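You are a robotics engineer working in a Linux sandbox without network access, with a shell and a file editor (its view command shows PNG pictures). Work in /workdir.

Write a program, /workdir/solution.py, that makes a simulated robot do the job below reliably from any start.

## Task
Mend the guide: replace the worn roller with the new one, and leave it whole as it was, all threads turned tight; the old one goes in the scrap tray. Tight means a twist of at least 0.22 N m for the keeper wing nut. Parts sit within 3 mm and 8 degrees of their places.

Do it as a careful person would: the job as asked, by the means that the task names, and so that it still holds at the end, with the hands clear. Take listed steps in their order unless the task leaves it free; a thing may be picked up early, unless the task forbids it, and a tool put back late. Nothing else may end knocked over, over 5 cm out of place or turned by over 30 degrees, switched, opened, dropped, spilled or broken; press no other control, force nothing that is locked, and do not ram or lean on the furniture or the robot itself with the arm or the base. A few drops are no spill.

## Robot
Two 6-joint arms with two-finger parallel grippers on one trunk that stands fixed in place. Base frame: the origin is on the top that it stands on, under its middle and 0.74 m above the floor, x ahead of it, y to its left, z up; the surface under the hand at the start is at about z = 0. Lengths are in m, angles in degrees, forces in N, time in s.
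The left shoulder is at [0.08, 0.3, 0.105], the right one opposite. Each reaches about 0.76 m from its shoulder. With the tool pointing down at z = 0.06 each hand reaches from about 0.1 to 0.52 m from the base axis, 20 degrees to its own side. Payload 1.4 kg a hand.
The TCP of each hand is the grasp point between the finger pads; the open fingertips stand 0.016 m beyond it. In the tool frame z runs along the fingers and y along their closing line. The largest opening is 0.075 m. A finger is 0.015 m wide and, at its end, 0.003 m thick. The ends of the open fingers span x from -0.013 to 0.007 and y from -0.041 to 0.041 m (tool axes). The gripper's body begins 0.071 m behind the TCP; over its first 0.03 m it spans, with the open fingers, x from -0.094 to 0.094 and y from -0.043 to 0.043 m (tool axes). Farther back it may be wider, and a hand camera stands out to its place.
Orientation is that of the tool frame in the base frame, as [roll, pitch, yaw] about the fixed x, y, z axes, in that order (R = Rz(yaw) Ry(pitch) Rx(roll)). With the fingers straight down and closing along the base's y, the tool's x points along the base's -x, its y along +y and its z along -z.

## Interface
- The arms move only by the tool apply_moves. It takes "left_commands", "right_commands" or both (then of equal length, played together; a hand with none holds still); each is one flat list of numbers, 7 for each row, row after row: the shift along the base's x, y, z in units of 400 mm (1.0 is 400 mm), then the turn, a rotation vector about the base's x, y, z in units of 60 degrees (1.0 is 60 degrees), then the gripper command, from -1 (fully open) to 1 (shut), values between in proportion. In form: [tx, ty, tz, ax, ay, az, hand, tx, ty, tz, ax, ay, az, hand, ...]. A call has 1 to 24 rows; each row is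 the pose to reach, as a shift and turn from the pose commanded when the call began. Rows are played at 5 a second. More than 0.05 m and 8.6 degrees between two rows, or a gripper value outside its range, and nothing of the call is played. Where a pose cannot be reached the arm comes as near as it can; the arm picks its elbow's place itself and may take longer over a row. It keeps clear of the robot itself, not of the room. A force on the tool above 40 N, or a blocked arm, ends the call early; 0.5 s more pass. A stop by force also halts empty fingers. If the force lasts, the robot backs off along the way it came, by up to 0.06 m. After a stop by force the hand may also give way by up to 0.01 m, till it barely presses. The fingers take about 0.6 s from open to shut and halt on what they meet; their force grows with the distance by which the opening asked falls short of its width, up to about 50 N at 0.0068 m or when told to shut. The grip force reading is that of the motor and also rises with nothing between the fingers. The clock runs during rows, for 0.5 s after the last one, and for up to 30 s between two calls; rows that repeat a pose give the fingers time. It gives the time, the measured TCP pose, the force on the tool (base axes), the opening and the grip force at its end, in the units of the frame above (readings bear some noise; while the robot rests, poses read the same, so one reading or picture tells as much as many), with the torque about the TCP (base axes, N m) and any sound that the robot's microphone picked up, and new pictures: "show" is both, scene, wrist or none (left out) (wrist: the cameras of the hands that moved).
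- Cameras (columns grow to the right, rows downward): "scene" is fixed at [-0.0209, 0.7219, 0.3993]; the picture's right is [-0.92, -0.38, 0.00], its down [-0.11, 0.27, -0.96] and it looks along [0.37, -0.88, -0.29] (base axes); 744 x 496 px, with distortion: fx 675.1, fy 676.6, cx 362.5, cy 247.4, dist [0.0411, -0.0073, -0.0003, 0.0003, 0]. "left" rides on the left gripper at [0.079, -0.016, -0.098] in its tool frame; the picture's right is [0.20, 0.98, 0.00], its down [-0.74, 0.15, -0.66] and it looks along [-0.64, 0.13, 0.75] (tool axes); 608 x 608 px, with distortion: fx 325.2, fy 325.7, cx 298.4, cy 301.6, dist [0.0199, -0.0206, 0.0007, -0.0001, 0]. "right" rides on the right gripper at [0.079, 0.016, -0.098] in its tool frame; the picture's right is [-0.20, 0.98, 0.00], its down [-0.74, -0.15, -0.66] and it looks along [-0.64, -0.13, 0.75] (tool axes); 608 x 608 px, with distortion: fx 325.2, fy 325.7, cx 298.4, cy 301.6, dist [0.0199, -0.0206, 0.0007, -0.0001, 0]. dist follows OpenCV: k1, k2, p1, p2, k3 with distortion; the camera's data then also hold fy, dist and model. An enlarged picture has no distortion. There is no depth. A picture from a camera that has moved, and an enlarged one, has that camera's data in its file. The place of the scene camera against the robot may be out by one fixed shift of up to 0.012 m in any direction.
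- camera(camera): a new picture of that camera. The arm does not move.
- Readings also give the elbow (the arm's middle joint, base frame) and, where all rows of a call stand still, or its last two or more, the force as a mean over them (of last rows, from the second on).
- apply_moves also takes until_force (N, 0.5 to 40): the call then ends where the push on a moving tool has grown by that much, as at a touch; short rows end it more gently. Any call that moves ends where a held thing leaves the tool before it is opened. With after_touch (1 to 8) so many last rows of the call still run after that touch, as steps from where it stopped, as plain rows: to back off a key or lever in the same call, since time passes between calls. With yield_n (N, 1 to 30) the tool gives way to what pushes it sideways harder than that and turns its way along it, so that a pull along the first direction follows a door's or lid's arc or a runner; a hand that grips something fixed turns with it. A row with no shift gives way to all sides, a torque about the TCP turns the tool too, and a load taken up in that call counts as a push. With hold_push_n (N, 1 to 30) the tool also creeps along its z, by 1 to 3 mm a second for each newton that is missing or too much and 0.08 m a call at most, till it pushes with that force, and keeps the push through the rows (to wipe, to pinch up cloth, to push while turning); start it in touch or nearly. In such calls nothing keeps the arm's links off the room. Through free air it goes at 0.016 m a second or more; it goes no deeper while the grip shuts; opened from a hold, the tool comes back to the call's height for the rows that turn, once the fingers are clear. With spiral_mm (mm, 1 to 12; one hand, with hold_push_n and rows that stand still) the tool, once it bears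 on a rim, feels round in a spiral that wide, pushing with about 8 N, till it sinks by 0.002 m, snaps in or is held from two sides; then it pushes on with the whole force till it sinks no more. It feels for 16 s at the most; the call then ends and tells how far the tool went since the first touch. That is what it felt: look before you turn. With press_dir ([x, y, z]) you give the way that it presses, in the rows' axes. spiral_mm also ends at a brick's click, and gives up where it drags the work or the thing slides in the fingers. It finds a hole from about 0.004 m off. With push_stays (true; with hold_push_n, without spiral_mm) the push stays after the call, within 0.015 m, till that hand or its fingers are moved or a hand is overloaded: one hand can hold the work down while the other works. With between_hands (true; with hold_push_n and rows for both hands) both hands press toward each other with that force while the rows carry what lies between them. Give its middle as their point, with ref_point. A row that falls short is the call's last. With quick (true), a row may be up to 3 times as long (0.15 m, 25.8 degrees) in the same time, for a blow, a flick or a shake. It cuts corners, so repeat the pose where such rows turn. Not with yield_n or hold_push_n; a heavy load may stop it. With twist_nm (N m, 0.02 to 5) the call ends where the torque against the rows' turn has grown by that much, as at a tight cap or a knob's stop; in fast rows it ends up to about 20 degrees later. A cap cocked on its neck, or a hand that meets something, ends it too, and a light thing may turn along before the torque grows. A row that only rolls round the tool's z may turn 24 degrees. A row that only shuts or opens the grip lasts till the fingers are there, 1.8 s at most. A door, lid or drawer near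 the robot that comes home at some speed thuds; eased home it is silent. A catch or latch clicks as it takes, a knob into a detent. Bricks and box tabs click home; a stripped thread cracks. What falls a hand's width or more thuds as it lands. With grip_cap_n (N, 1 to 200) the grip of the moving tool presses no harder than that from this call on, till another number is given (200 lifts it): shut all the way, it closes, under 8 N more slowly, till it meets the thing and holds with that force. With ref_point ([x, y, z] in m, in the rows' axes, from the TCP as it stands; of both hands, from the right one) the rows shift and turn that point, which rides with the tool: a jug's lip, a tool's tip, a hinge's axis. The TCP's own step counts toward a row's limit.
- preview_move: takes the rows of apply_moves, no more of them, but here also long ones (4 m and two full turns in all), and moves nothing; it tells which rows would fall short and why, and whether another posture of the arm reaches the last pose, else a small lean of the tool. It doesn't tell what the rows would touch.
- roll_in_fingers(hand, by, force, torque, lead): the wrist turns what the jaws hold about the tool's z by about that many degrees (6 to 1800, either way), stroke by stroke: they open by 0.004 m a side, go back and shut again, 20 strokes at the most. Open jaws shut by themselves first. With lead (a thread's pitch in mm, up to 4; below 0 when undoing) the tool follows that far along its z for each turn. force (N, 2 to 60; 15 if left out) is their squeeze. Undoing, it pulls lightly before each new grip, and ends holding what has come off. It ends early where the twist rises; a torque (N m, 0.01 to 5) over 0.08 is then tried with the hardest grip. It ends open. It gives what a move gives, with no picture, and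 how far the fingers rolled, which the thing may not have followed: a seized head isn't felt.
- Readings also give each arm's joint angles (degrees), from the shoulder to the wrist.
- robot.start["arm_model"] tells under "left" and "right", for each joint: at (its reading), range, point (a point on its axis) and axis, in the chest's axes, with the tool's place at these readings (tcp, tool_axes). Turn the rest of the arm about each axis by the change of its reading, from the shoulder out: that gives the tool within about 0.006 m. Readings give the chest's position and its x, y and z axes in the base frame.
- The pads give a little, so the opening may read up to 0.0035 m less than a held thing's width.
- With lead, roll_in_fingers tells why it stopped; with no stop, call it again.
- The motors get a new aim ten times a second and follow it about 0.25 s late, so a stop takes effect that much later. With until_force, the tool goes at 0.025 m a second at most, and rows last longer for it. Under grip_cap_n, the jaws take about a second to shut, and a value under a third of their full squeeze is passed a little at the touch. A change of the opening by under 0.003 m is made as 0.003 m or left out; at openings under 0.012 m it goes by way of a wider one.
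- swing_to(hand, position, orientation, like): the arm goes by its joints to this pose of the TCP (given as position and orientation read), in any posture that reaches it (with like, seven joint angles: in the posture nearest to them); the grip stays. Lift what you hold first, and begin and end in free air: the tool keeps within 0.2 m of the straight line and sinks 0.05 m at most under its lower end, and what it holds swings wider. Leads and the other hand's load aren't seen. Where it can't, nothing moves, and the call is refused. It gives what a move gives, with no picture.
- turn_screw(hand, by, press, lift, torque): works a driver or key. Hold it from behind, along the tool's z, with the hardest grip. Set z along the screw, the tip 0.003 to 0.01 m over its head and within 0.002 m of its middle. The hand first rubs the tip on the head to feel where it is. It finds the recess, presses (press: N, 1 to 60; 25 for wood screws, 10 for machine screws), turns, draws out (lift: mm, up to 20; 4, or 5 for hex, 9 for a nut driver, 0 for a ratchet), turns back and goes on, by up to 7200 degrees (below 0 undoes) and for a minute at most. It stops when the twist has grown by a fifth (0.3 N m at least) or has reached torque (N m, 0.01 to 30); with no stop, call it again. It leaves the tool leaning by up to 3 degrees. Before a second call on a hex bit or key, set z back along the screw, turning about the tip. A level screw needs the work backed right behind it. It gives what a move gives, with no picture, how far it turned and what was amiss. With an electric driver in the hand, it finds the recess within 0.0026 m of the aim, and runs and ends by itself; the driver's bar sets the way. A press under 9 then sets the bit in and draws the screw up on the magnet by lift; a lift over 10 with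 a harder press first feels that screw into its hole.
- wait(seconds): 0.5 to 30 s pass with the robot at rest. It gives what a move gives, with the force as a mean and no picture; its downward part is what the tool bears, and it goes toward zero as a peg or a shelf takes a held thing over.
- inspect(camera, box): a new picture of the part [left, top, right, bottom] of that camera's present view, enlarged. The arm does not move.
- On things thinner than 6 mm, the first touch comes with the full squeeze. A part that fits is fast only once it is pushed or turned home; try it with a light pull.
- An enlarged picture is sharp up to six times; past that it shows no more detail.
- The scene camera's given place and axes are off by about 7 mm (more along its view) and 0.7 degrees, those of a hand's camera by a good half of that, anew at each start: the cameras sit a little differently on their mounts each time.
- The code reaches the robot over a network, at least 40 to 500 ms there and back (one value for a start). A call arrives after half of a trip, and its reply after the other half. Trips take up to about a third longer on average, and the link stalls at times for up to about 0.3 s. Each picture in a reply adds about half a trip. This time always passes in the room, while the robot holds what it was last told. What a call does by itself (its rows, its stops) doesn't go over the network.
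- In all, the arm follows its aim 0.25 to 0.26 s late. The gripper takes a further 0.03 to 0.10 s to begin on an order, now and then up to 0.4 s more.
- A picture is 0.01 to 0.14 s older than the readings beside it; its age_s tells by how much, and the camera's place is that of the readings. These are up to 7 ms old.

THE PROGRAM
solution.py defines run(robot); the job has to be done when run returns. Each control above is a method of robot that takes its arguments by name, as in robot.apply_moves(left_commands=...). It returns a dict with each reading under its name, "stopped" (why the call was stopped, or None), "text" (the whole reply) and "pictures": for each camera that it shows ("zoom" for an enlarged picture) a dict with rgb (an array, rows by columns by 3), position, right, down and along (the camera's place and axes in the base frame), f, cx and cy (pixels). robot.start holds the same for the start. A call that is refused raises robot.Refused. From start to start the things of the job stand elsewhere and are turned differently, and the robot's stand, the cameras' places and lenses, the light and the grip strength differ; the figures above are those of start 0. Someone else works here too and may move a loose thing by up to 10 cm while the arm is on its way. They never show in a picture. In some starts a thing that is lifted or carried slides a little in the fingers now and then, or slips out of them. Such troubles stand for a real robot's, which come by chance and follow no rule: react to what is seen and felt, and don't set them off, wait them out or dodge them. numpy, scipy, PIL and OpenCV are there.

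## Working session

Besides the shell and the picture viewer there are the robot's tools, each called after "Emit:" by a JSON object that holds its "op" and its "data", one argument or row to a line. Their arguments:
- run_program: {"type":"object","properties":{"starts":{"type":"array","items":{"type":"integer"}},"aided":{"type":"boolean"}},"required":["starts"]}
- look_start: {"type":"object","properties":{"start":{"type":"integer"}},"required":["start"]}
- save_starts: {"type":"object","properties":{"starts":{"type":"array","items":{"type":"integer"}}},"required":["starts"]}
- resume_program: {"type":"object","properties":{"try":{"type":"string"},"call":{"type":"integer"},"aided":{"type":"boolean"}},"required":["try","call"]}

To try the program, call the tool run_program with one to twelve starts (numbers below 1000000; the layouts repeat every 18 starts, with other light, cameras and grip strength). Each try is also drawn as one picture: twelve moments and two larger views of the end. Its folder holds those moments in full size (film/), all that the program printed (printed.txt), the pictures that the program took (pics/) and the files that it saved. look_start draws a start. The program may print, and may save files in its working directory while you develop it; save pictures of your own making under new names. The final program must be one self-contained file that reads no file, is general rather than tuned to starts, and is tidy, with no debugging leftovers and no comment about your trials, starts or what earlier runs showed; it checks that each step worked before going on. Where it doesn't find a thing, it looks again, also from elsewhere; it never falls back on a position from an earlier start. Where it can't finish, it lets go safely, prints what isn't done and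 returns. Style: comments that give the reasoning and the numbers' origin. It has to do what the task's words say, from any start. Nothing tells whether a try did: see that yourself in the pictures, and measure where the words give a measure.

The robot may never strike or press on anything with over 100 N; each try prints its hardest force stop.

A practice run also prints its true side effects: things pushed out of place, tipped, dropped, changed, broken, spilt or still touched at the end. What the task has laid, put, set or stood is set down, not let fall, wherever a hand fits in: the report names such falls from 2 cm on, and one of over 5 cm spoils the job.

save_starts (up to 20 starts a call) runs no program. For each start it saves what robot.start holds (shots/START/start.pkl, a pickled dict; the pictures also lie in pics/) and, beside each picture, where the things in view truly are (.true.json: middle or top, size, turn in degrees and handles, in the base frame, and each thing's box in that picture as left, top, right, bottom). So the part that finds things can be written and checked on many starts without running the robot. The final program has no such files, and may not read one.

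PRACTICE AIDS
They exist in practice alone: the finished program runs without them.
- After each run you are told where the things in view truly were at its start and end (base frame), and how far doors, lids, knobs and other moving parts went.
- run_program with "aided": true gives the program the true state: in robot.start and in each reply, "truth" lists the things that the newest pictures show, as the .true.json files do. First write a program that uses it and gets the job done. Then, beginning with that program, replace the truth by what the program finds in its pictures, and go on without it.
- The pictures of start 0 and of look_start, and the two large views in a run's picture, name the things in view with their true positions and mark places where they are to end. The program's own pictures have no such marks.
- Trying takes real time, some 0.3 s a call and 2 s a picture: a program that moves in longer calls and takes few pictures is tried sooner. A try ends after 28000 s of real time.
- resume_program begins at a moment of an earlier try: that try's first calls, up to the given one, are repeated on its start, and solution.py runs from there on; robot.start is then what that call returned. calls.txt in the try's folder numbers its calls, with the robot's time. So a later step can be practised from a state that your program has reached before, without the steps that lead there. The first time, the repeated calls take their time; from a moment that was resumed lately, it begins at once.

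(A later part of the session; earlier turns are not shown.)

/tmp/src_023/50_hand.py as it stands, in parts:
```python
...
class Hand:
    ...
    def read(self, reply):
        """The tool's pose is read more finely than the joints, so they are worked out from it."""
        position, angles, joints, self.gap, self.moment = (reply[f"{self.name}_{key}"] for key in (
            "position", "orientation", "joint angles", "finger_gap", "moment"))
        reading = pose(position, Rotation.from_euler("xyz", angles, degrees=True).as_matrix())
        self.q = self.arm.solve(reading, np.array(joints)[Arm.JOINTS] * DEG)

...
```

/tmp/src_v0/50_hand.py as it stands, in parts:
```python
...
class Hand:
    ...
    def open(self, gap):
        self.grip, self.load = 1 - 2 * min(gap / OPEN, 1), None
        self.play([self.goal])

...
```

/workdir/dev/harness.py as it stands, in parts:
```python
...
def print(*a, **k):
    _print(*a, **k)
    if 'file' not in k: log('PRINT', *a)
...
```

```bash
cd /workdir; cat src/50_hand.py
```

```text
# ------------------------------------------------------------------- hands

OPEN = 75 * MM
TIP = np.array([1.7, 0, 15.75]) * MM  # The middle between the fingers' ends, in the tool's axes.
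STIFFNESS = np.array([80, 80, 80, 10, 10, 10])  # N m a radian, as usual for motors of this size.
ROOM = 4.5 * DEG  # Kept free at the joints' limits, for shaking.


class Trouble(Exception):
    """Something that keeps a step from being done."""


def camera_pose(picture):
    axes = np.c_[picture["right"], picture["down"], picture["along"]]
    return pose(picture["position"], rot(rotvec(axes)))


def pointing(tip, yaw, lean):
    """The tool with its fingers' ends at tip, leaning toward yaw, and its pads upright."""
    return pose(tip, yawed(yaw) @ rot([0, np.pi - lean, 0])) @ pose(-TIP)


def facing(tool, near):
    """The yaw of a tool's pose, as pointing takes it, within half a turn of near."""
    return near + wrap(np.arctan2(-tool[0, 1], tool[1, 1]) - near)


def line(start, end, step=25 * MM, turn=7 * DEG):
    way = twist(start, end)
    count = 1 + int(max(np.linalg.norm(way[:3]) / step, np.linalg.norm(way[3:]) / turn))
    return [twisted(start, way * (k + 1) / count) for k in range(count)]


def twists(poses):
    """From the first pose to each later one; a turn goes on past half a turn as it began."""
    ways = [np.zeros(6)]
    for T in poses[1:]:
        way = twist(poses[0], T)
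        if np.linalg.norm(way[3:] - ways[-1][3:]) > np.pi:
            way[3:] -= 2 * np.pi * unit(way[3:])
        ways.append(way)
    return ways[1:]


def friction(q):
    """How far each joint trails its aim; the shoulder's grows with the load as the arm stretches.

    The signs are such that the joints' swings nearly cancel at the tool.
    """
    return np.array([0.38, 0.9 + 1.1 * q[1], -1.0, 0.95, 0.72, 0.68]) * DEG


class Hand:
    """One arm with its gripper and camera. Poses are true ones, in the world frame."""

    def __init__(self, robot, name):
        self.robot, self.name = robot, name
        self.arm = Arm(robot.start, name)
        self.outward = np.sign(self.arm.points[0][1])
        self.grip, self.sag = -1.0, np.zeros(6)
        self.load, self.awake = None, False
        self.read(robot.start)
        self.resume()
        self.mount = inverse(self.aim) @ camera_pose(robot.start["pictures"][name])
        self.lens = View(robot.start["pictures"][name])
        self.in_camera = inverse(self.mount)
        self.calibration = Calibration(self.arm, self.mount)

    def read(self, reply):
        """The tool's pose is read more finely than the joints, so they are worked out from it."""
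        position, angles, joints, self.gap, self.moment = (reply[f"{self.name}_{key}"] for key in (
            "position", "orientation", "joint angles", "finger_gap", "moment"))
        reading = pose(position, Rotation.from_euler("xyz", angles, degrees=True).as_matrix())
        self.q = self.arm.solve(reading, np.array(joints)[Arm.JOINTS] * DEG)

    def resume(self):
        """Count further rows from where the arm stands, as the robot does after a stop."""
        self.goal, self.aim = self.q, self.arm.forward(self.q)[0]

    # ---- where it is and where it gets to

    def camera(self):
        return self.calibration.camera(self.q)

    def tool(self, q=None):
        return self.calibration.camera(self.q if q is None else q) @ self.in_camera

    def miss(self, T):
        """How far the fingers' ends are from where they would be at this pose of the tool."""
        return carry(self.tool(), TIP) - carry(T, TIP)

    def foot(self):
        """The arm's own base, about which it swivels."""
        return carry(self.calibration.base, self.arm.points[0])[:2]

    def bearing(self, point):
        way = point[:2] - self.foot()
        return np.arctan2(way[1], way[0])

    def distance(self, point):
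        return np.linalg.norm(point[:2] - self.foot())

    def rest(self):
        """A pose straight ahead of the shoulder, above everything and out of the other hand's way."""
        return self.calibration.base @ pointing(self.arm.points[0] * [1, 1, 0] + [0.28, 0, 0.165], 0, 20 * DEG)

    def joints(self, poses, start=None):
        """Joint angles along a path."""
        path = [self.goal if start is None else start]
        for T in poses:
            path.append(self.calibration.joints(T @ inverse(self.in_camera), path[-1], ROOM))
        return path[1:]

    def reaches(self, T):
        """Whether the arm gets to a pose with its elbow still well bent, and the gripper has room.

        It keeps 8 cm from the axes of its own foot and of the trunk, and 9 cm from the other arm
        at rest. Walls and other things may stand beside the board, so beyond its ends it goes no
        more than 10 cm outward from its shoulder.
        """
        points, foot = carry(T, gripper(OPEN)), self.arm.points[0][:2]
        plan = carry(inverse(self.calibration.base), points)[:, :2]
        aside = plan[:, 1] * self.outward
        if min(np.hypot(*plan.T).min(), np.hypot(*(plan - foot).T).min()) < 0.08 \
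                or aside.min() < 0.09 - abs(foot[1]) \
                or ((aside > abs(foot[1]) + 0.1) & (abs(points[:, 1]) > BOARD_END)).any():
            return False
        q = self.joints([T], self.arm.zero)[0]
        return abs(twist(self.tool(q), T)).max() < 0.002 and q[2] > 35 * DEG

    def follow(self):
        """The load goes where the tool goes."""
        if self.load:
            self.load.pose = self.tool() @ self.load.in_hand

    def extent(self):
        """Points all over the gripper and its load, in the tool's axes."""
        return np.r_[hull(self.gap), carry(self.load.in_hand, self.load.points)] if self.load else hull(self.gap)

    # ---- moving

    def pushing(self, q, force):
        """How far beyond q the soft joints have to aim to push upward with this force."""
        return self.arm.forward(q)[1][2] * force / STIFFNESS

    def play(self, path=(), gap=None, **options):
        """Send joint angles as rows, the fingers going to gap first; tells whether all were played.

        A call takes 24 rows in units of 0.4 m and 60 degrees; a step from row to row may be 50 mm
        and 8.6 degrees, or three times that if quick. The pads give by up to 3.5 mm, so fingers
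        that have closed by 5 mm have lost their load.
        """
        rows = [self.aim]
        if gap is not None:
            self.grip = 1 - 2 * min(gap / OPEN, 1)
            rows.append(self.aim)
        weight = self.load.weight if self.load else 0
        for q in path:
            rows += line(rows[-1], self.arm.forward(q + self.sag + self.pushing(q, weight))[0], 0.14, 25 * DEG)
            self.goal = q
        for first in range(0, len(rows) - 1, 24):
            part = rows[first:first + 25]
            numbers = [[*way / np.repeat([0.4, 60 * DEG], 3), self.grip] for way in twists(part)]
            order = {f"{self.name}_commands": np.ravel(numbers).tolist(), **options}
            if any(len(line(a, b, 49 * MM, 8.5 * DEG)) > 1 for a, b in zip(part, part[1:])):
                order["quick"] = True
            try:
                reply = self.robot.apply_moves(**order)
            except self.robot.Refused as refusal:
                raise Trouble(f"a move was refused ({refusal})") from refusal
            self.read(reply)
            self.aim = part[-1]
            stopped = reply["stopped"] or "out of reach" in reply["text"]
            if stopped:
                self.resume()
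            if self.load and (self.gap < self.load.spanned - 5 * MM or "left the tool" in str(stopped)):
                self.follow()
                part, self.load = self.load, None
                raise part.astray("slipped out of the fingers")
            if stopped:
                return False
        return True

    def shake(self, poses, first=2.0, last=2.0, before=(), gap=None):
        """Follow poses while each joint swings about its aim, so that friction cannot hold it off.

        The swing goes from first to last times the friction; the poses before are taken without it.
        """
        path = self.joints([*before, *poses])
        sizes = np.linspace(first, last, len(poses)) * (-1) ** np.arange(len(poses), 0, -1)
        sizes = np.r_[np.zeros(len(before)), sizes, 0]
        return self.play([q + size * friction(q) for q, size in zip(path + path[-1:], sizes)], gap)

    def slide(self, T, step=4 * MM, gap=None):
        """Go straight to a pose near by, gently enough to be in touch with things."""
        way = line(self.tool(self.goal), T, step)
        self.shake(way + [T] * 4, 2.3, 1.5, gap=gap)

    def settle(self, T, within=2.5 * MM, before=(), gap=None):
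        """Come to a pose in free air, by a swing that dies away. A small miss is mostly chance,
        so only a fifth of it is put down to sag; of a large one, most is."""
        sag = self.sag
        for _ in range(4):
            if not self.shake([T] * 12, 3.3, 1, before=before, gap=gap):
                raise Trouble("the arm did not get to where it was sent")
            before, gap = (), None
            miss = np.linalg.norm(self.miss(self.tool(self.goal)))
            self.sag = np.clip(self.sag + (self.goal - self.q) * (0.2 if miss < 6 * MM else 0.6), -2 * DEG, 2 * DEG)
            if miss < within:
                return
        if miss > 12 * MM:
            self.sag = sag
            self.play([self.q])
            raise Trouble("something holds the arm off")

    # ---- seeing

    def shape(self):
        """The gripper, as a body in the camera's frame."""
        return placed(self.in_camera, fingers(self.gap) + [(PALM, np.eye(4))])

    def view(self, points=None):
        """A new picture, enlarged to a square round these points of the world if given."""
        if points is None:
            picture = self.robot.camera(camera=self.name)["pictures"][self.name]
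        else:
            pixels = self.lens.pixels(carry(inverse(self.camera()), points))
            size = np.clip(np.ptp(pixels, axis=0).max(), 100, self.lens.size.min())
            corner = np.clip((pixels.min(0) + pixels.max(0) - size) / 2, 0, self.lens.size - size)
            box = np.r_[corner, corner + size].astype(int).tolist()
            picture = self.robot.inspect(camera=self.name, box=box)["pictures"]["zoom"]
        self.q = self.arm.solve(camera_pose(picture) @ inverse(self.mount), self.q)
        self.calibration.move_to(self.q)
        self.follow()
        return View(picture)

    def fit(self, views, body, place, doubt, others=(), pivot=None):
        """Fit a body near a place in the world; doubt is a twist in the world's axes."""
        back = inverse(self.camera())
        if pivot is None:
            pivot = carry(place, np.mean([carry(T, solid.corners.mean(0)) for solid, T in body], 0))
        fit = Fit(views, body, back @ place, back @ pose(pivot), doubt, self.shape() + placed(back, others))
        fit.place = self.camera() @ fit.pose
        return fit

    def find_fingers(self, view):
        """The camera sits up to a centimetre off its given place; the open fingers show by how much.

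        Nothing hides them, so a true fit has most of their edges confirmed.
        """
        guess = inverse(self.mount)
        fit = Fit([view], fingers(self.gap), guess, guess, [4 * MM] * 3 + [0.5 * DEG] * 3)
        if fit.score > 0.7:
            self.in_camera, self.calibration.mount = fit.pose, inverse(fit.pose)
        return fit.score > 0.7

    def locate(self, views, guide, others=()):
        """Correct the camera's pose by the sight of the guide."""
        pivot = at(z=90)
        H = self.calibration.rates(self.q, pivot[:3, 3])
        doubt = np.sqrt(np.diag(H @ self.calibration.covariance @ H.T)) + np.repeat([1.2 * MM, 0.4 * DEG], 3)
        fit = self.fit(views, guide, np.eye(4), doubt, others, pivot[:3, 3])
        found = fit.score > 0.45  # Less than for a single part, as each of the guide's has some play.
        if found:
            self.calibration.learn(self.q, pivot[:3, 3], twist(pivot, inverse(fit.place) @ pivot), fit.information)
        return found
```

```bash
cd /workdir; python3 - <<'E'
import os
d='runs/023_start107'
print([f for f in os.listdir(d)][:20])
p=sorted(os.listdir(d+'/pics'))
print(len(p),p[:6],p[-6:])
L=open(d+'/calls.txt').read().split('\n')
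print(' | '.join(l.replace(' s ',' ').replace('apply_moves','m').replace('camera','C').replace('inspect','Z') for l in L[480:]))
E
```

```text
['film', 'calls.txt', 'solution.py', 'printed.txt', 'pics', 'film.png']
476 ['000_left.json', '000_left.png', '000_right.json', '000_right.png', '000_scene.json', '000_scene.png'] ['845_right.json', '845_right.png', '846_zoom.json', '846_zoom.png', '847_zoom.json', '847_zoom.png']
481 1359.2 m | 482 1364.8 m | 483 1368.3 m | 484 1368.7 C | 485 1369.2 Z | 486 1373.8 m | 487 1379.6 m | 488 1380.0 C | 489 1380.5 Z | 490 1385.2 m | 491 1388.3 m | 492 1394.2 m | 493 1397.7 m | 494 1398.0 C | 495 1398.5 Z | 496 1404.6 m | 497 1408.1 m | 498 1410.2 m | 499 1415.9 m | 500 1419.4 m | 501 1419.7 C | 502 1420.3 Z | 503 1424.7 m | 504 1430.4 m | 505 1430.7 C | 506 1431.2 Z | 507 1437.4 m | 508 1439.2 m | 509 1444.9 m | 510 1448.4 m | 511 1451.9 m | 512 1452.2 C | 513 1452.7 Z | 514 1457.1 m | 515 1463.1 m | 516 1466.5 m | 517 1466.9 C | 518 1467.5 Z | 519 1471.5 m | 520 1477.3 m | 521 1477.6 C | 522 1478.1 Z | 523 1482.4 m | 524 1488.3 m | 525 1491.7 m | 526 1495.2 m | 527 1498.6 m | 528 1499.0 C | 529 1499.5 Z | 530 1505.7 m | 531 1507.5 m | 532 1513.2 m | 533 1513.5 C | 534 1514.0 Z | 535 1518.4 m | 536 1524.1 m | 537 1524.4 C | 538 1524.9 Z | 539 1529.3 m | 540 1535.2 m | 541 1535.5 C | 542 1536.0 Z | 543 1542.3 m | 544 1544.1 m | 545 1549.8 m | 546 1550.1 C | 547 1550.7 Z | 548 1555.4 m | 549 1558.9 m | 550 1562.2 m | 551 1568.1 m | 552 1568.5 C | 553 1569.1 Z | 554 1575.3 m | 555 1577.1 m | 556 1582.8 m | 557 1583.1 C | 558 1583.6 Z | 559 1587.9 m | 560 1593.8 m | 561 1597.2 m | 562 1597.6 C | 563 1598.1 Z | 564 1600.9 m | 565 1602.1 m | 566 1603.5 m | 567 1604.9 m | 568 1606.2 m | 569 1607.4 m | 570 1608.8 m | 571 1610.0 m | 572 1611.5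 m | 573 1612.8 m | 574 1614.1 m | 575 1615.3 m | 576 1616.5 m | 577 1617.8 m | 578 1619.1 m | 579 1620.4 m | 580 1621.7 m | 581 1622.9 m | 582 1624.2 m | 583 1625.5 m | 584 1626.7 m | 585 1628.0 m | 586 1629.3 m | 587 1635.1 m | 588 1635.5 C | 589 1636.0 Z | 590 1640.8 m | 591 1642.5 m | 592 1643.7 m | 593 1645.0 m | 594 1646.3 m | 595 1647.5 m | 596 1648.9 m | 597 1650.2 m | 598 1651.6 m | 599 1652.8 m | 600 1654.1 m | 601 1655.5 m | 602 1656.8 m | 603 1658.2 m | 604 1659.6 m | 605 1660.9 m | 606 1662.1 m | 607 1663.3 m | 608 1664.7 m | 609 1666.0 m | 610 1667.3 m | 611 1668.7 m | 612 1670.1 m | 613 1671.3 m | 614 1674.3 m | 615 1674.7 C | 616 1675.2 Z | 617 1682.0 m | 618 1685.5 m | 619 1689.0 m | 620 1689.3 Z | 621 1693.0 m | 622 1696.4 m | 623 1699.9 m | 624 1701.1 m | 625 1707.0 m | 626 1708.8 m | 627 1712.3 m | 628 1712.7 C | 629 1713.2 Z | 630 1718.8 m | 631 1721.6 m | 632 1727.4 m | 633 1729.5 m | 634 1730.6 m | 635 1733.7 m | 636 1739.2 m | 637 1739.5 C | 638 1740.1 Z | 639 1744.2 m | 640 1748.2 m | 641 1748.6 C | 642 1749.2 Z | 643 1752.4 m | 644 1758.3 m | 645 1758.6 C | 646 1759.1 Z | 647 1763.7 m | 648 1769.6 m | 649 1769.9 C | 650 1770.5 Z | 651 1775.3 m | 652 1778.8 m | 653 1781.9 m | 654 1788.1 m | 655 1788.5 C | 656 1789.0 Z | 657 1793.3 m | 658 1799.1 m | 659 1799.5 C | 660 1800.1 Z | 661 1806.4 m | 662 1808.1 m | 663 1813.9 m | 664 1814.2 C | 665 1814.8 Z | 666 1819.3 m | 667 1825.3 m | 668 1825.7 C | 669 1826.2 Z | 670 1830.7 m | 671 1836.5 m | 672 1836.9 C | 673 1837.4 Z | 674 1841.7 m | 675 1847.3 m | 676 1847.7 C | 677 1848.2 Z | 678 1852.8 m | 679 1858.6 m | 680 1862.0 m | 681 1862.4 C | 682 1862.9 Z | 683 1867.4 m | 684 1873.3 m | 685 1873.7 C | 686 1874.2 Z | 687 1879.0 m | 688 1882.5 m | 689 1885.5 m | 690 1891.3 m | 691 1891.7 C | 692 1892.3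 Z | 693 1896.7 m | 694 1902.5 m | 695 1902.8 C | 696 1903.3 Z | 697 1909.6 m | 698 1911.2 m | 699 1912.5 m | 700 1913.9 m | 701 1915.2 m | 702 1920.9 m | 703 1921.3 C | 704 1921.8 Z | 705 1924.7 m | 706 1925.9 m | 707 1927.1 m | 708 1928.5 m | 709 1929.7 m | 710 1931.1 m | 711 1932.5 m | 712 1933.7 m | 713 1935.0 m | 714 1936.3 m | 715 1937.7 m | 716 1939.0 m | 717 1940.3 m | 718 1941.5 m | 719 1942.8 m | 720 1944.1 m | 721 1945.4 m | 722 1946.7 m | 723 1948.2 m | 724 1949.4 m | 725 1950.7 m | 726 1951.9 m | 727 1953.2 m | 728 1958.9 m | 729 1959.2 C | 730 1959.8 Z | 731 1964.7 m | 732 1966.8 m | 733 1968.0 m | 734 1969.3 m | 735 1970.5 m | 736 1971.8 m | 737 1973.1 m | 738 1974.4 m | 739 1975.6 m | 740 1976.8 m | 741 1978.1 m | 742 1979.4 m | 743 1980.7 m | 744 1982.0 m | 745 1983.3 m | 746 1984.5 m | 747 1985.7 m | 748 1987.0 m | 749 1988.3 m | 750 1989.6 m | 751 1990.9 m | 752 1992.3 m | 753 1993.6 m | 754 1994.9 m | 755 1996.1 m | 756 2001.8 m | 757 2002.1 C | 758 2002.8 Z | 759 2005.7 m | 760 2007.0 m | 761 2008.2 m | 762 2009.5 m | 763 2010.9 m | 764 2012.2 m | 765 2013.2 m | 766 2016.4 m | 767 2016.7 C | 768 2017.2 Z | 769 2024.2 m | 770 2025.4 m | 771 2025.8 C | 772 2033.1 m | 773 2033.5 C | 774 2040.0 m | 775 2040.3 C | 776 2047.2 m | 777 2052.0 m | 778 2052.4 C | 779 2053.6 Z | 780 2054.5 Z | 781 2059.3 m | 
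```

```bash
cd /workdir; cat dev/mont.py; python3 - <<'E'
import os,json
d='runs/023_start107/pics'
p=sorted(f for f in os.listdir(d) if f.endswith('zoom.png'))
print(len(p), ' '.join(f[:3] for f in p[-48:]))
E
```

```text
import sys,cv2,numpy as np
out,cols,w=sys.argv[1],int(sys.argv[2]),int(sys.argv[3])
ims=[cv2.imread(f) for f in sys.argv[4:]]
h=int(w*ims[0].shape[0]/ims[0].shape[1])
ims=[cv2.resize(i,(w,h),interpolation=cv2.INTER_AREA) for i in ims]
for i,f in zip(ims,sys.argv[4:]): cv2.putText(i,f.split('/')[-1][:-4],(3,14),0,0.45,(255,255,0),1)
while len(ims)%cols: ims.append(np.zeros_like(ims[0]))
cv2.imwrite(out,np.vstack([np.hstack(ims[i:i+cols]) for i in range(0,len(ims),cols)]))
126 500 505 508 511 513 522 534 539 545 549 555 562 566 574 579 583 590 595 600 604 609 615 620 625 652 679 683 693 702 706 710 714 721 725 730 734 738 742 747 751 758 762 770 796 825 835 846 847
```

```bash
cd /workdir; P=runs/023_start107/pics; python3 dev/mont.py /tmp/m107.png 7 240 $(for n in 500 505 508 511 513 522 534 539 545 549 555 562 566 574 579 583 590 595 600 604 609 615 620 625 652 679 683 693 702 706 710 714 721 725 730 734 738 742 747 751 758 762 770 796 825 835 846 847; do echo $P/${n}_zoom.png; done)
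```

```text
(no output)
```

View /tmp/m107.png

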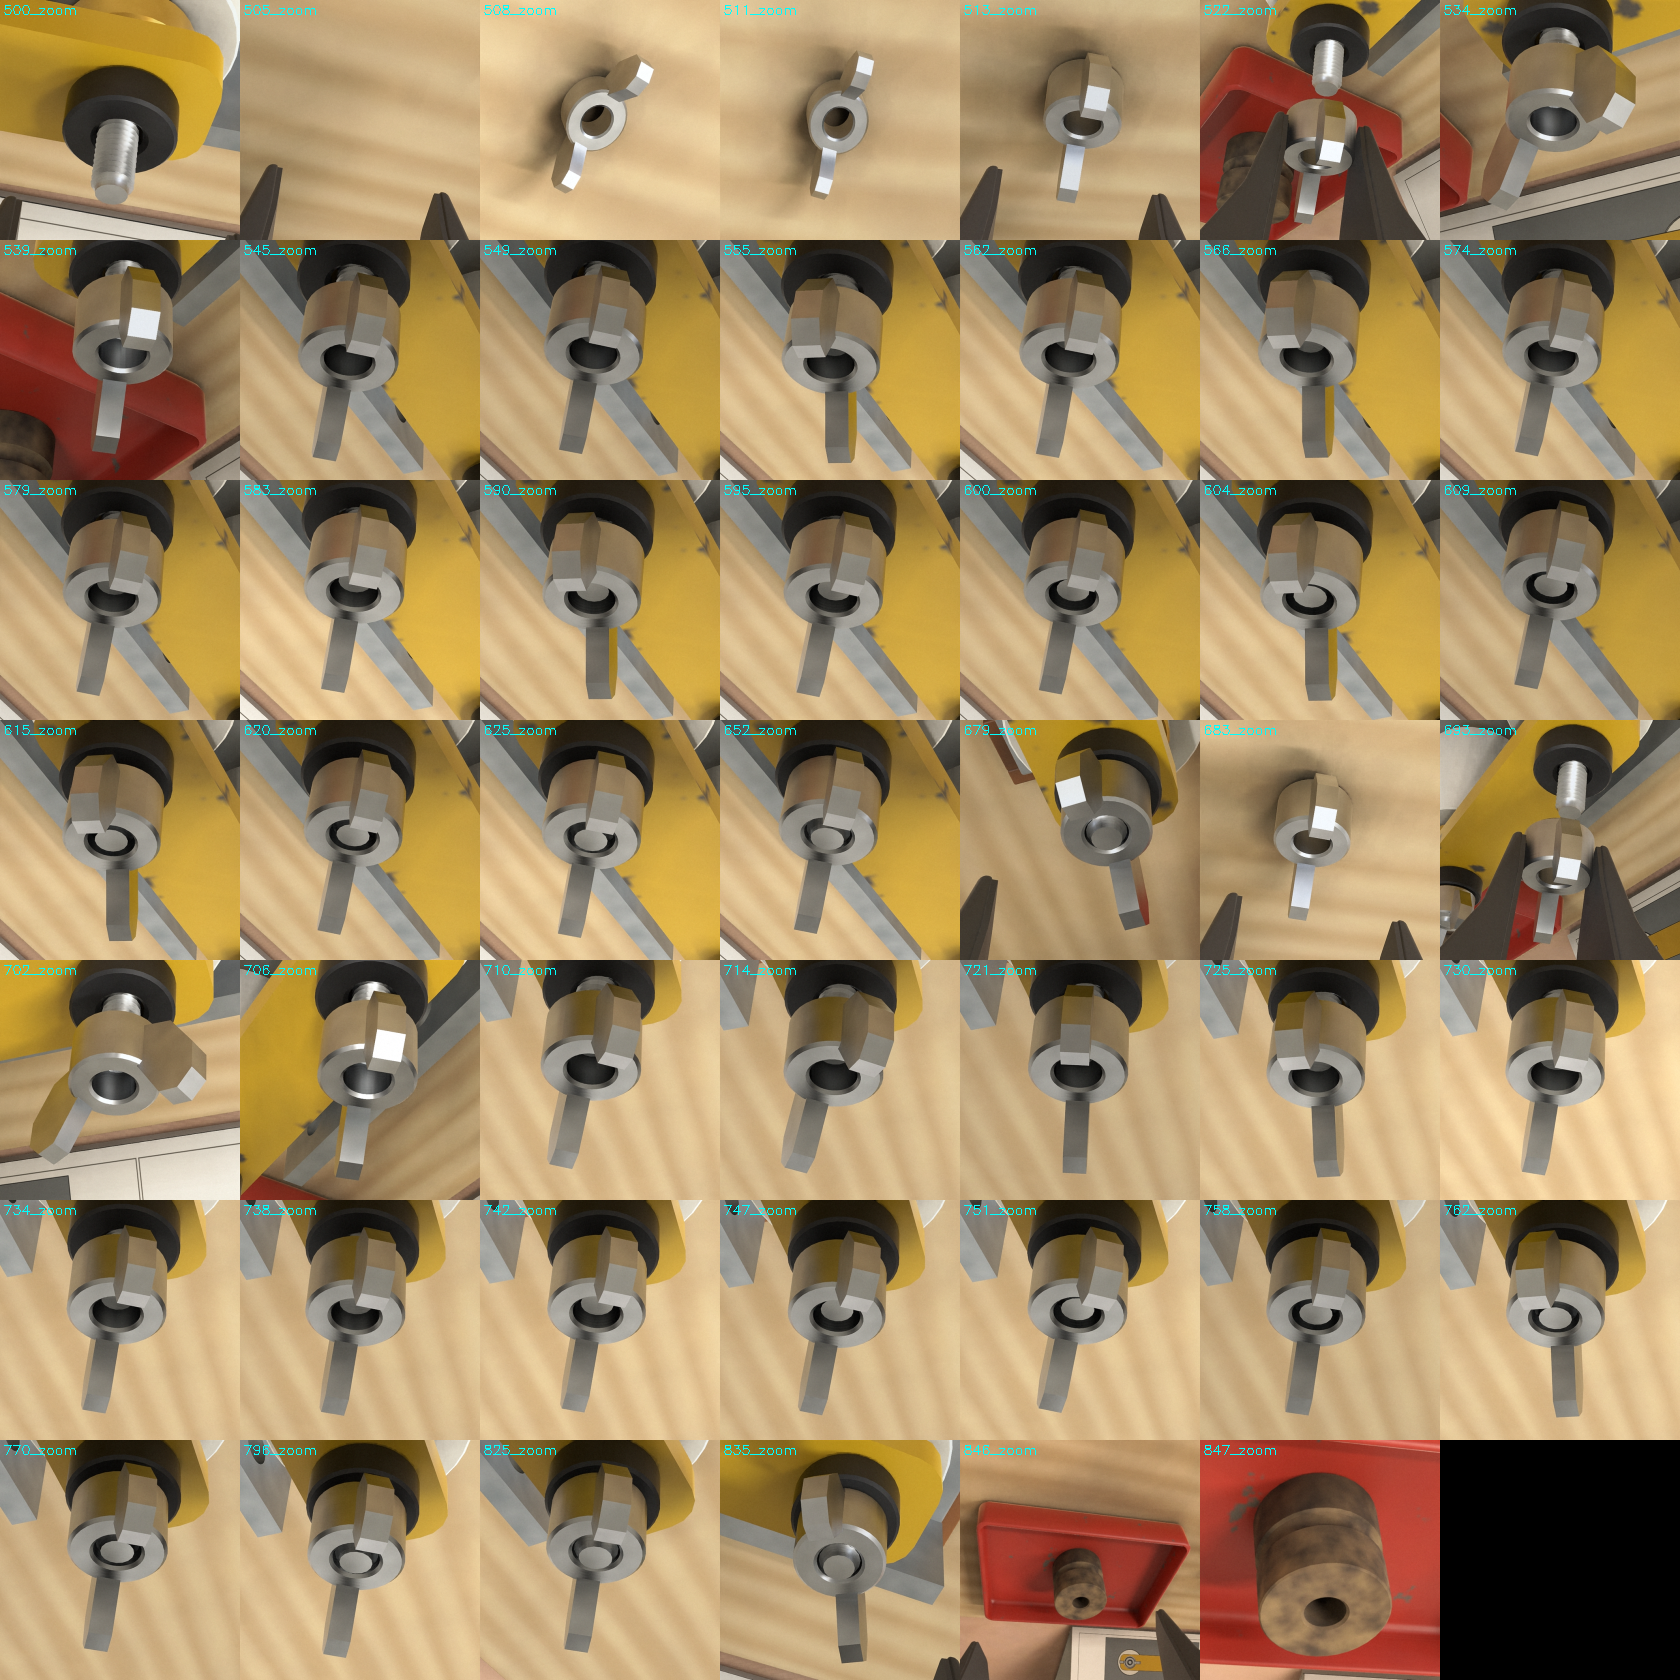

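```bash
cd /workdir; cat /tmp/y2.py; cat dev/harness.py | head -120; grep -n "see_nut" runs/022_start37/log.txt | tail -40 | cut -c1-220
```

```text
import pickle,glob,sys,numpy as np
for run in sys.argv[1:]:
  for d in sorted(glob.glob('/workdir/runs/%s_start*'%run)):
    rec=pickle.load(open(d+'/record.pkl','rb')); H={0:[],1:[]}; b=None
    for r in rec:
        if not r['truth']: continue
        t=r['truth']['things'] if isinstance(r['truth'],dict) else r['truth']
        for x in t:
            if x['name']=='guide bracket': b=x['centre']
        if b is None: continue
        for x in t:
            if 'centre' in x and 'nut' in x['name'] and abs(x['centre'][0]-b[0]+.005)<.004 and abs(abs(x['centre'][1]-b[1])-.044)<.004:
                H[int(x['centre'][1]<b[1])].append((r['n'],x['centre'][2],x['yaw'],r['name'],r['doubt'][0]))
    s=''
    for k in H:
        L=H[k]; i=max(j for j,x in enumerate(L) if x[1]>.1215) if any(x[1]>.1215 for x in L) else 0
        L=[x for x in L[i+1:] if x[3]=='nut' and x[4]<.001]
        if L: s+='  on z%.0f yaw %4.0f %4.0f end z%.0f yaw %4.0f shift %4.0f |'%(L[0][1]*1e3,L[0][2],L[1][2],L[-1][1]*1e3,L[-1][2],(L[-1][2]-L[0][2]+90)%180-90)
    print(d.split('/')[-1].ljust(12),b[:2],s)

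import os, sys, traceback
STARTNO = int(os.getcwd().split('start')[-1].split('_')[0]) if 'start' in os.getcwd() else -1
DEPTH = [0]
NAMES = {id(NUT): 'keeper wing nut', id(COLLAR): 'spacer collar', id(PLATE): 'keeper plate', id(WASHER): 'bronze washer', id(ROLLER): 'roller', id(TRAY): 'scrap tray'}
def L(*a): log('  ' * DEPTH[0] + ' '.join(map(str, a)))
def mm(v): return '[%s]' % ' '.join('%.1f' % x for x in np.asarray(v) / MM)
def truth_of(body, place):
    R = SPY[0]
    if not R.truth or id(body) not in NAMES or JOB[0].new.home is None: return ''
    t = R.truth['things'] if isinstance(R.truth, dict) else R.truth
    b = [x for x in t if x['name'] == 'guide bracket']
    if b: W = pose([*b[0]['centre'][:2], 0], yawed((b[0]['yaw'] + 90) * DEG)) @ at(-5); ORIGIN[0] = inverse(W)
    c = [x for x in t if NAMES[id(body)] in x['name'] and 'centre' in x]
    if not c or ORIGIN[0] is None: return 'truth -'
    h = {id(NUT): 11, id(ROLLER): 22, id(TRAY): 14}.get(id(body), 4) * MM
    mid = carry(place, UP * h)
    x = min(c, key=lambda x: np.linalg.norm(carry(ORIGIN[0], x['centre']) - mid))
    return 'true mid %s yaw %.0f tilt %.0f err %s' % (mm(carry(ORIGIN[0], x['centre'])), x['yaw'], x['tilt'], mm(mid - carry(ORIGIN[0], x['centre'])))
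SPY, JOB, ORIGIN = [None], [None], [None]
def wrapped(cls, name, before=None, after=None):
    f = getattr(cls, name)
    def g(s, *a, **k):
        if before: before(s, *a, **k)
        DEPTH[0] += bool(before)
        try: r = f(s, *a, **k)
        finally: DEPTH[0] -= bool(before)
        if after: after(s, r, *a, **k)
        return r
    setattr(cls, name, g)
def brief(x):
    return x.name if hasattr(x, 'name') else ps(x) if getattr(x, 'shape', 0) == (4, 4) else mm(x) if isinstance(x, np.ndarray) else '%.3g' % x if isinstance(x, float) else str(x)[:20]
for n_ in 'survey search take pick empty_hand_ lift set_down let_go thread_on pass_ledge approach comes_off recover wake withdraw spot turn_up tighten confirm give_up roll_call tour unscrew fasten'.split():
    if hasattr(Job, n_):
        wrapped(Job, n_, lambda s, *a, n_=n_, **k: L(n_.upper(), '#%d t%.0f' % (SPY[0].n, SPY[0].moved['clock']), *map(brief, a)),
                (lambda s, r, *a, n_=n_, **k: L('->', bool(r))) if n_ in ('pass_ledge', 'comes_off', 'spot', 'confirm', 'tighten') else None)
def fit_done(s, fit, views, body, place, doubt, others=(), pivot=None):
    name = NAMES.get(id(body), 'guide').split()[-1]; p = pose(pivot) if pivot is not None else place
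    L('fit', name, '#%d %.2f v%.1f' % (SPY[0].n, fit.score, fit.seen), 'moved', tw(twist(p, fit.place @ inverse(place) @ p)), *([ps(fit.place), truth_of(body, fit.place)] if name != 'guide' else []))
    FITS[0] += 1
    overlay('o%03d_%s_%d' % (SPY[0].n, name, FITS[0]), views[-1], [placed(fit.pose, body)], fit.others)
    RECORD.append(dict(n=SPY[0].n, name=name, camera=s.camera(), in_camera=s.in_camera, gap=s.gap, guess=place, place=fit.place, score=fit.score, doubt=doubt, hand=s.name,
                       parts=[(p.pose, p.mounted, p.lost) for p in JOB[0].parts], truth=SPY[0].truth, seen=fit.seen))
FITS, RECORD = [0], []
wrapped(Hand, 'fit', None, fit_done)
def moved(tag):
    def after(s, r, T, *a, **k):
        T = T[-1] if isinstance(T, list) else T
        d = twist(T, s.tool()); d[:3] = s.miss(T)
        L(tag, 'tip', mm(carry(s.tool(), TIP)), 'miss', tw(d), SPY[0].feel(s.name), *(['sag', np.round(s.sag / DEG, 1)] if tag == 'settle' else []))
    return after
_shake = Hand.shake
def shake(s, poses, *a, **k):
    r = _shake(s, poses, *a, **k); caller = sys._getframe(1).f_code.co_name
    moved(caller)(s, r, poses); return r
Hand.shake = shake
_play = Hand.play
def play(s, path=(), gap=None, **o):
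    r = _play(s, path, gap, **o); caller = sys._getframe(1).f_code.co_name
    if caller != 'shake':
        d = twist(s.tool(s.goal), s.tool()); L(caller, 'rows', len(path), 'yaw %.1f' % (facing(s.tool(), 0) / DEG), 'lag', tw(d), SPY[0].feel(s.name), o or '')
    return r
Hand.play = play
wrapped(Hand, 'find_fingers', None, lambda s, r, v: L('fingers', r, tw(twist(np.eye(4), s.mount @ s.in_camera))))
HAND_KEYS = 'q grip sag awake gap goal aim in_camera'.split()
def checkpoint(job, k):
    st = dict(k=k, n=SPY[0].n, start={a: b for a, b in FIRST[0].items()}, shades=job.shades, active=job.active.name, origin=ORIGIN[0],
              parts=[{a: b for a, b in p.__dict__.items() if a not in ('body', 'points', 'width', 'hold', 'weight', 'height', 'radius')} for p in job.parts])
    for h in (job.left, job.right):
        st[h.name] = dict({a: getattr(h, a) for a in HAND_KEYS}, load=job.parts.index(h.load) if h.load else None, cal={a: b for a, b in h.calibration.__dict__.items() if a != 'arm'})
    dump('ck%02d' % k, st); dump('record', RECORD)
FIRST = [None]
def begin(robot):
    R = SPY[0] = Spy(robot); k = 0
    if robot.start['clock'] > 0:
        here = robot.start
        import glob
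        st = [pickle.load(open(f, 'rb')) for f in open('/workdir/dev/resume.txt').read().split()]
        st = min(st, key=lambda st: abs(Arm(st['start'], 'left').forward(st['left']['q'])[0][:3, 3] - here['left_position']).max() if 'left_position' in here else 0)
        R.start = FIRST[0] = st['start']; R.n = st['n']; k = st['k']; ORIGIN[0] = st['origin']
        job = JOB[0] = Job(R); job.active = getattr(job, st['active']); job.shades = st['shades']
        for p, d in zip(job.parts, st['parts']): p.__dict__.update(d)
        for h in (job.left, job.right):
            d = st[h.name]; h.__dict__.update({a: d[a] for a in HAND_KEYS}); h.calibration.__dict__.update(d['cal']); h.load = None if d['load'] is None else job.parts[d['load']]
    else:
        FIRST[0] = robot.start; job = JOB[0] = Job(R)
    return job, k
_print = print
def print(*a, **k):
    _print(*a, **k)
    if 'file' not in k: log('PRINT', *a)
def play_steps(job, steps, k=0):
    for k, (name, step) in list(enumerate(steps))[k:]:
        DEPTH[0] = 0; log('=== %d %s #%d t%.0f real %.0f' % (k, name, SPY[0].n, SPY[0].moved['clock'], time.time() - T0))
        if not job.attempt(step):
            print('Not done', k, name)
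            if hasattr(job, 'give_up'): job.give_up()
            return False
        if 'clock' not in SPY[0].last: job.active.play([job.active.goal])
        checkpoint(job, k + 1)
    log('=== end #%d t%.0f real %.0f' % (SPY[0].n, SPY[0].moved['clock'], time.time() - T0)); return True
T0 = time.time()
def run(robot):
    job, k = begin(robot)
    try: play_steps(job, plan(job) if 'plan' in globals() else job.steps(), k)
    except Exception: log(traceback.format_exc()); raise
    finally: dump('record', RECORD)
```

```bash
cd /workdir; cat src/30_vision.py | sed -n 1,238p
```

```text
# ------------------------------------------------------------------ vision
# Things are found by laying the edges of their known shapes on the edges of a picture.

BINS = 12
FOUND = 0.53  # A thing is there when a picture confirms a good half of its edges.
RANDOM = np.random.default_rng(0)


class View:
    """A picture without distortion. Points are in the camera's frame."""

    def __init__(self, picture):
        self.rgb = picture["rgb"]
        self.size = np.array(self.rgb.shape[1::-1])
        self.focal = np.array([picture["f"], picture.get("fy", picture["f"])])
        self.centre = np.array([picture["cx"], picture["cy"]])
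        if "dist" in picture:
            K = np.r_[np.c_[np.diag(self.focal), self.centre], [UP]]
            maps = cv2.initUndistortRectifyMap(K, np.array(picture["dist"], float), None, K,
                                               self.rgb.shape[1::-1], cv2.CV_32FC1)
            self.rgb = cv2.remap(self.rgb, *maps, cv2.INTER_CUBIC, borderMode=cv2.BORDER_REPLICATE)
        # On a log scale an edge is as strong in the shade as in the light.
        self.log = np.log(cv2.GaussianBlur(self.rgb.astype(np.float32), (0, 0), 0.7) + 20)
        self.distances = None

    def pixels(self, points):
        return points[..., :2] / np.maximum(points[..., 2:], 0.005) * self.focal + self.centre

    def inside(self, points):
        pixels = self.pixels(points)
        return (points[..., 2] > 0.02) & ((pixels > 4) & (pixels < self.size - 5)).all(-1)

    def sample(self, image, pixels):
        x, y = np.moveaxis(pixels.astype(np.float32), -1, 0)
        return cv2.remap(image, x, y, cv2.INTER_LINEAR, borderMode=cv2.BORDER_REPLICATE)

    def colour(self, points):
        return np.median(self.sample(self.log, self.pixels(points)[None])[0], 0)

    def edge_distances(self):
        """For each of BINS directions, every pixel's distance from an edge that runs that way."""
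        if self.distances is None:
            image = cv2.GaussianBlur(self.log, (0, 0), 0.8)
            gx, gy = (cv2.Sobel(image, cv2.CV_32F, *order) / 8 for order in ((1, 0), (0, 1)))
            xx, yy, xy = (gx * gx).sum(2), (gy * gy).sum(2), (gx * gy).sum(2)
            angle = np.arctan2(2 * xy, xx - yy) / 2
            # Scaled so that Canny's thresholds are a change of 2 and 4 % from one pixel to the next.
            strength = 4000 * np.sqrt((xx + yy) / 2 + np.hypot((xx - yy) / 2, xy))
            edges = cv2.Canny((strength * np.cos(angle)).astype(np.int16),
                              (strength * np.sin(angle)).astype(np.int16), 80, 160, L2gradient=True)
            self.distances = np.stack([
                cv2.distanceTransform(
                    ((edges == 0) | (abs(wrap(angle - k * np.pi / BINS, np.pi)) > 17 * DEG))
                    .astype(np.uint8), cv2.DIST_L2, 3) for k in range(BINS)]).clip(0, 1000)
        return self.distances

    def agreement(self, points, tangents, motions, blur):
        """How well the edge samples lie on like edges after each of many motions, 0 to 1.

        A sample outside the picture counts a quarter, about what it would get by chance.
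        """
        turns = motions[:, :3, :3].transpose(0, 2, 1).astype(np.float32)
        points = points.astype(np.float32) @ turns + motions[:, None, :3, 3].astype(np.float32)
        tangents = tangents.astype(np.float32) @ turns
        run = tangents[..., :2] * points[..., 2:] - points[..., :2] * tangents[..., 2:]
        way = np.rint(np.arctan2(run[..., 0], -run[..., 1]) * BINS / np.pi).astype(int) % BINS
        pixels = np.rint(self.pixels(points)).astype(int)
        inside = ((pixels >= 0) & (pixels < self.size)).all(-1)
        distance = self.edge_distances()[way, pixels[..., 1] * inside, pixels[..., 0] * inside]
        return np.where(inside, 1 / (1 + (distance / blur) ** 2), 0.25).mean(1)

    def match(self, points, tangents, blur):
        """For each edge sample its normal, the way along it to the nearest edge, and a weight.

        A slope of 4 % a pixel, a little above the cameras' grain, gets half the full weight.
        """
        pixels = self.pixels(points)
        along = unit(self.pixels(points + 1e-4 * tangents) - pixels)
        normal = np.c_[along[:, 1], -along[:, 0]]
        reach = np.ceil(2.5 * blur) + 1
        steps = np.arange(-reach, reach + 0.1, 0.5)
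        lines = pixels[:, None] + steps[:, None] * normal[:, None]
        profile = sum(self.sample(self.log, lines + s * along[:, None]) for s in (-1.5, 0, 1.5)) / 3
        slope = np.linalg.norm(profile[:, 2:] - profile[:, :-2], axis=2)
        before, here, after, steps = slope[:, :-2], slope[:, 1:-1], slope[:, 2:], steps[2:-2]
        weight = ((here >= before) & (here > after)) * here ** 2 / (here ** 2 + 0.04 ** 2) \
            * np.exp(-0.5 * (steps / blur) ** 2)
        best = np.arange(len(points)), weight.argmax(1)
        bend = np.minimum(before[best] - 2 * here[best] + after[best], -1e-9)
        offset = steps[best[1]] + np.clip(0.25 * (before[best] - after[best]) / bend, -0.5, 0.5)
        return normal, offset, weight[best]


def unhidden(points, others, margin):
    seen = np.ones(len(points), bool)
    for solid, place in others:
        back = inverse(place)
        seen &= ~solid.hides(carry(back, points), back[:3, 3], margin)
    return seen


def visible_edges(body, others):
    """Edge samples of a body that the camera sees past its own pieces and the others."""
    points, tangents, owner = [], [], []
    for i, (solid, place) in enumerate(body):
        p, t = solid.outline(inverse(place)[:3, 3])
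        points.append(carry(place, p))
        tangents.append(t @ place[:3, :3].T)
        owner.append(np.full(len(p), i))
    points, tangents, owner = map(np.concatenate, (points, tangents, owner))
    seen = unhidden(points, others, -0.2 * MM)
    for i, piece in enumerate(body):
        seen &= unhidden(points, [piece], -0.2 * MM) | (owner == i)
    return points[seen], tangents[seen]


class Fit:
    """The pose of a body in the camera's frame, from one or more views taken at one place.

    guess is what is believed beforehand, and doubt its standard deviation as a twist along
    and about the axes of the pose pivot. score is the share of the visible edges that the views
    confirm, and weakest that share among the edges that run the least confirmed way. merit is the
    score, but less where it may be chance: where over 40 % of the edges are hidden, or where
    only those that run one way fit, as they do on any straight lines.
    """

    def __init__(self, views, body, guess, pivot, doubt, others=()):
        self.body, self.guess, self.pivot, self.others = body, guess, pivot, others
        self.doubt = np.asarray(doubt, float)
        self.state = np.zeros(6)
        self.score, self.weakest, self.count, self.information = 0.0, 0.0, 0, np.zeros((6, 6))
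        self.seek(views[0])
        for used in range(1, len(views) + 1):
            for blur in (3, 2, 1.4, 1):
                self.refine(views[:used], blur)
        self.pose = self.motions(self.state[None])[0] @ guess
        self.seen = self.count / max(1, len(visible_edges(placed(self.pose, body), ())[0]))
        self.merit = min(self.score, self.weakest + 0.17) * min(1, self.seen / 0.6)

    def motions(self, states):
        steps = states * self.doubt
        local = np.tile(np.eye(4), (len(steps), 1, 1))
        local[:, :3, :3], local[:, :3, 3] = rot(steps[:, 3:]), steps[:, :3]
        return self.pivot @ local @ inverse(self.pivot)

    def edges(self):
        """The motion from the guess so far, and the edge samples that are visible after it."""
        motion = self.motions(self.state[None])[0]
        return motion, *visible_edges(placed(motion @ self.guess, self.body), self.others)

    def seek(self, view, count=1000):
        """Narrow a cloud of random poses down to the best few, as the edges get sharper."""
        states = RANDOM.normal(size=(3 * count, 6))
        for turn in range(9):
            if turn % 3 == 0:
                motion, points, tangents = self.edges()
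                some = RANDOM.permutation(np.flatnonzero(view.inside(points)))[:200]
                if len(some) < 10:
                    return
                back = inverse(motion)
                points, tangents = carry(back, points[some]), tangents[some] @ back[:3, :3].T
            scale = 0.72 ** turn
            merit = view.agreement(points, tangents, self.motions(states), max(1.5, 7 * scale))
            best = states[np.argsort(0.002 * (states ** 2).sum(1) - merit)[:40]]
            states = np.r_[best, RANDOM.choice(best, count) + RANDOM.normal(size=(count, 6)) * 0.45 * scale]
            self.state = best[0]

    def refine(self, views, blur):
        """Gauss-Newton steps on the distances to the nearest edges."""
        first, all_points, all_tangents = self.edges()
        axes = self.pivot[:3, :3]
        for _ in range(3):
            motion = self.motions(self.state[None])[0]
            since = motion @ inverse(first)
            centre = carry(motion, self.pivot[:3, 3])
            information, pull = np.zeros((6, 6)), np.zeros(6)
            confirmed, visible = np.zeros((2, 2)), np.eye(2) / 2
            for view in views:
                inside = view.inside(carry(since, all_points))
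                self.count = inside.sum()
                if self.count < 10:
                    continue
                points = carry(since, all_points[inside])
                normal, offset, weight = view.match(points, all_tangents[inside] @ since[:3, :3].T, blur)
                across = normal * view.focal
                rate = np.c_[across, -(across * points[:, :2]).sum(1) / points[:, 2]] / points[:, 2:]
                J = np.c_[rate @ axes, np.cross(points - centre, rate) @ axes]
                # Neighbouring samples err alike, so each counts as uncertain by twice the blur.
                information += J.T @ (J * weight[:, None]) / (2 * blur) ** 2
                pull += J.T @ (weight * offset) / (2 * blur) ** 2
                confirmed += normal.T @ (normal * weight[:, None])
                visible += normal.T @ normal
            self.score, self.information = confirmed.trace() / visible.trace(), information
            self.weakest = np.linalg.eigvals(np.linalg.solve(visible, confirmed)).real.min()
            self.state = self.state + np.linalg.solve(
                information * np.outer(self.doubt, self.doubt) + np.eye(6), pull * self.doubt - self.state)


def likeness(colours, known):
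    """From 1 for the known colour to 0 for a very different one, both on the log scale.

    Shade changes the brightness most, so that counts for little. A tint of 0.4, more than the
    light or another camera gives, halves the likeness.
    """
    change = colours - known
    brightness = change.mean(-1, keepdims=True)
    return np.exp(-((change - 0.7 * brightness) ** 2).sum(-1) / 0.5 ** 2)


def scan(view, camera, body, places, count, slack, colour=None):
    """Of many places in the world, the count best for a body that lie apart in the picture.

    Places that stand alike and near each other show the same edges, so these are worked out once
    for each group. They may be out by slack. If the body's colour is known, that has to show between them.
    """
    places = inverse(camera) @ np.array(places)
    places = places[view.inside(places[:, :3, 3])]
    eyes = unit(np.einsum("nji,nj->ni", places[:, :3, :3], -places[:, :3, 3]))
    groups = np.unique(np.rint(eyes * 4), axis=0, return_inverse=True)[1].ravel()
    alike = np.ones(view.log.shape[:2]) if colour is None else likeness(view.log, colour)
    merit = np.zeros(len(places))
    for group in set(groups):
        members = places[groups == group]
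        middle = members[len(members) // 2]
        points, tangents = visible_edges(placed(middle, body), ())
        some = RANDOM.permutation(len(points))[:120]
        points, tangents = carry(inverse(middle), points[some]), tangents[some] @ middle[:3, :3]
        inner = (0.7 * points[:24] + 0.3 * points.mean(0)) @ members[:, :3, :3].transpose(0, 2, 1)
        x, y = np.clip(view.pixels(inner + members[:, None, :3, 3]), 0, view.size - 1).astype(int).T
        blur = slack * view.focal[0] / members[:, 2, 3:]
        merit[groups == group] = view.agreement(points, tangents, members, blur) * (0.2 + alike[y, x].mean(0))
    best = []
    while len(best) < count and merit.any():
        best.append(camera @ places[merit.argmax()])
        sight = unit(places[merit.argmax(), :3, 3])
        merit[np.linalg.norm(np.cross(places[:, :3, 3], sight), axis=1) < 15 * MM] = 0
    return best
```

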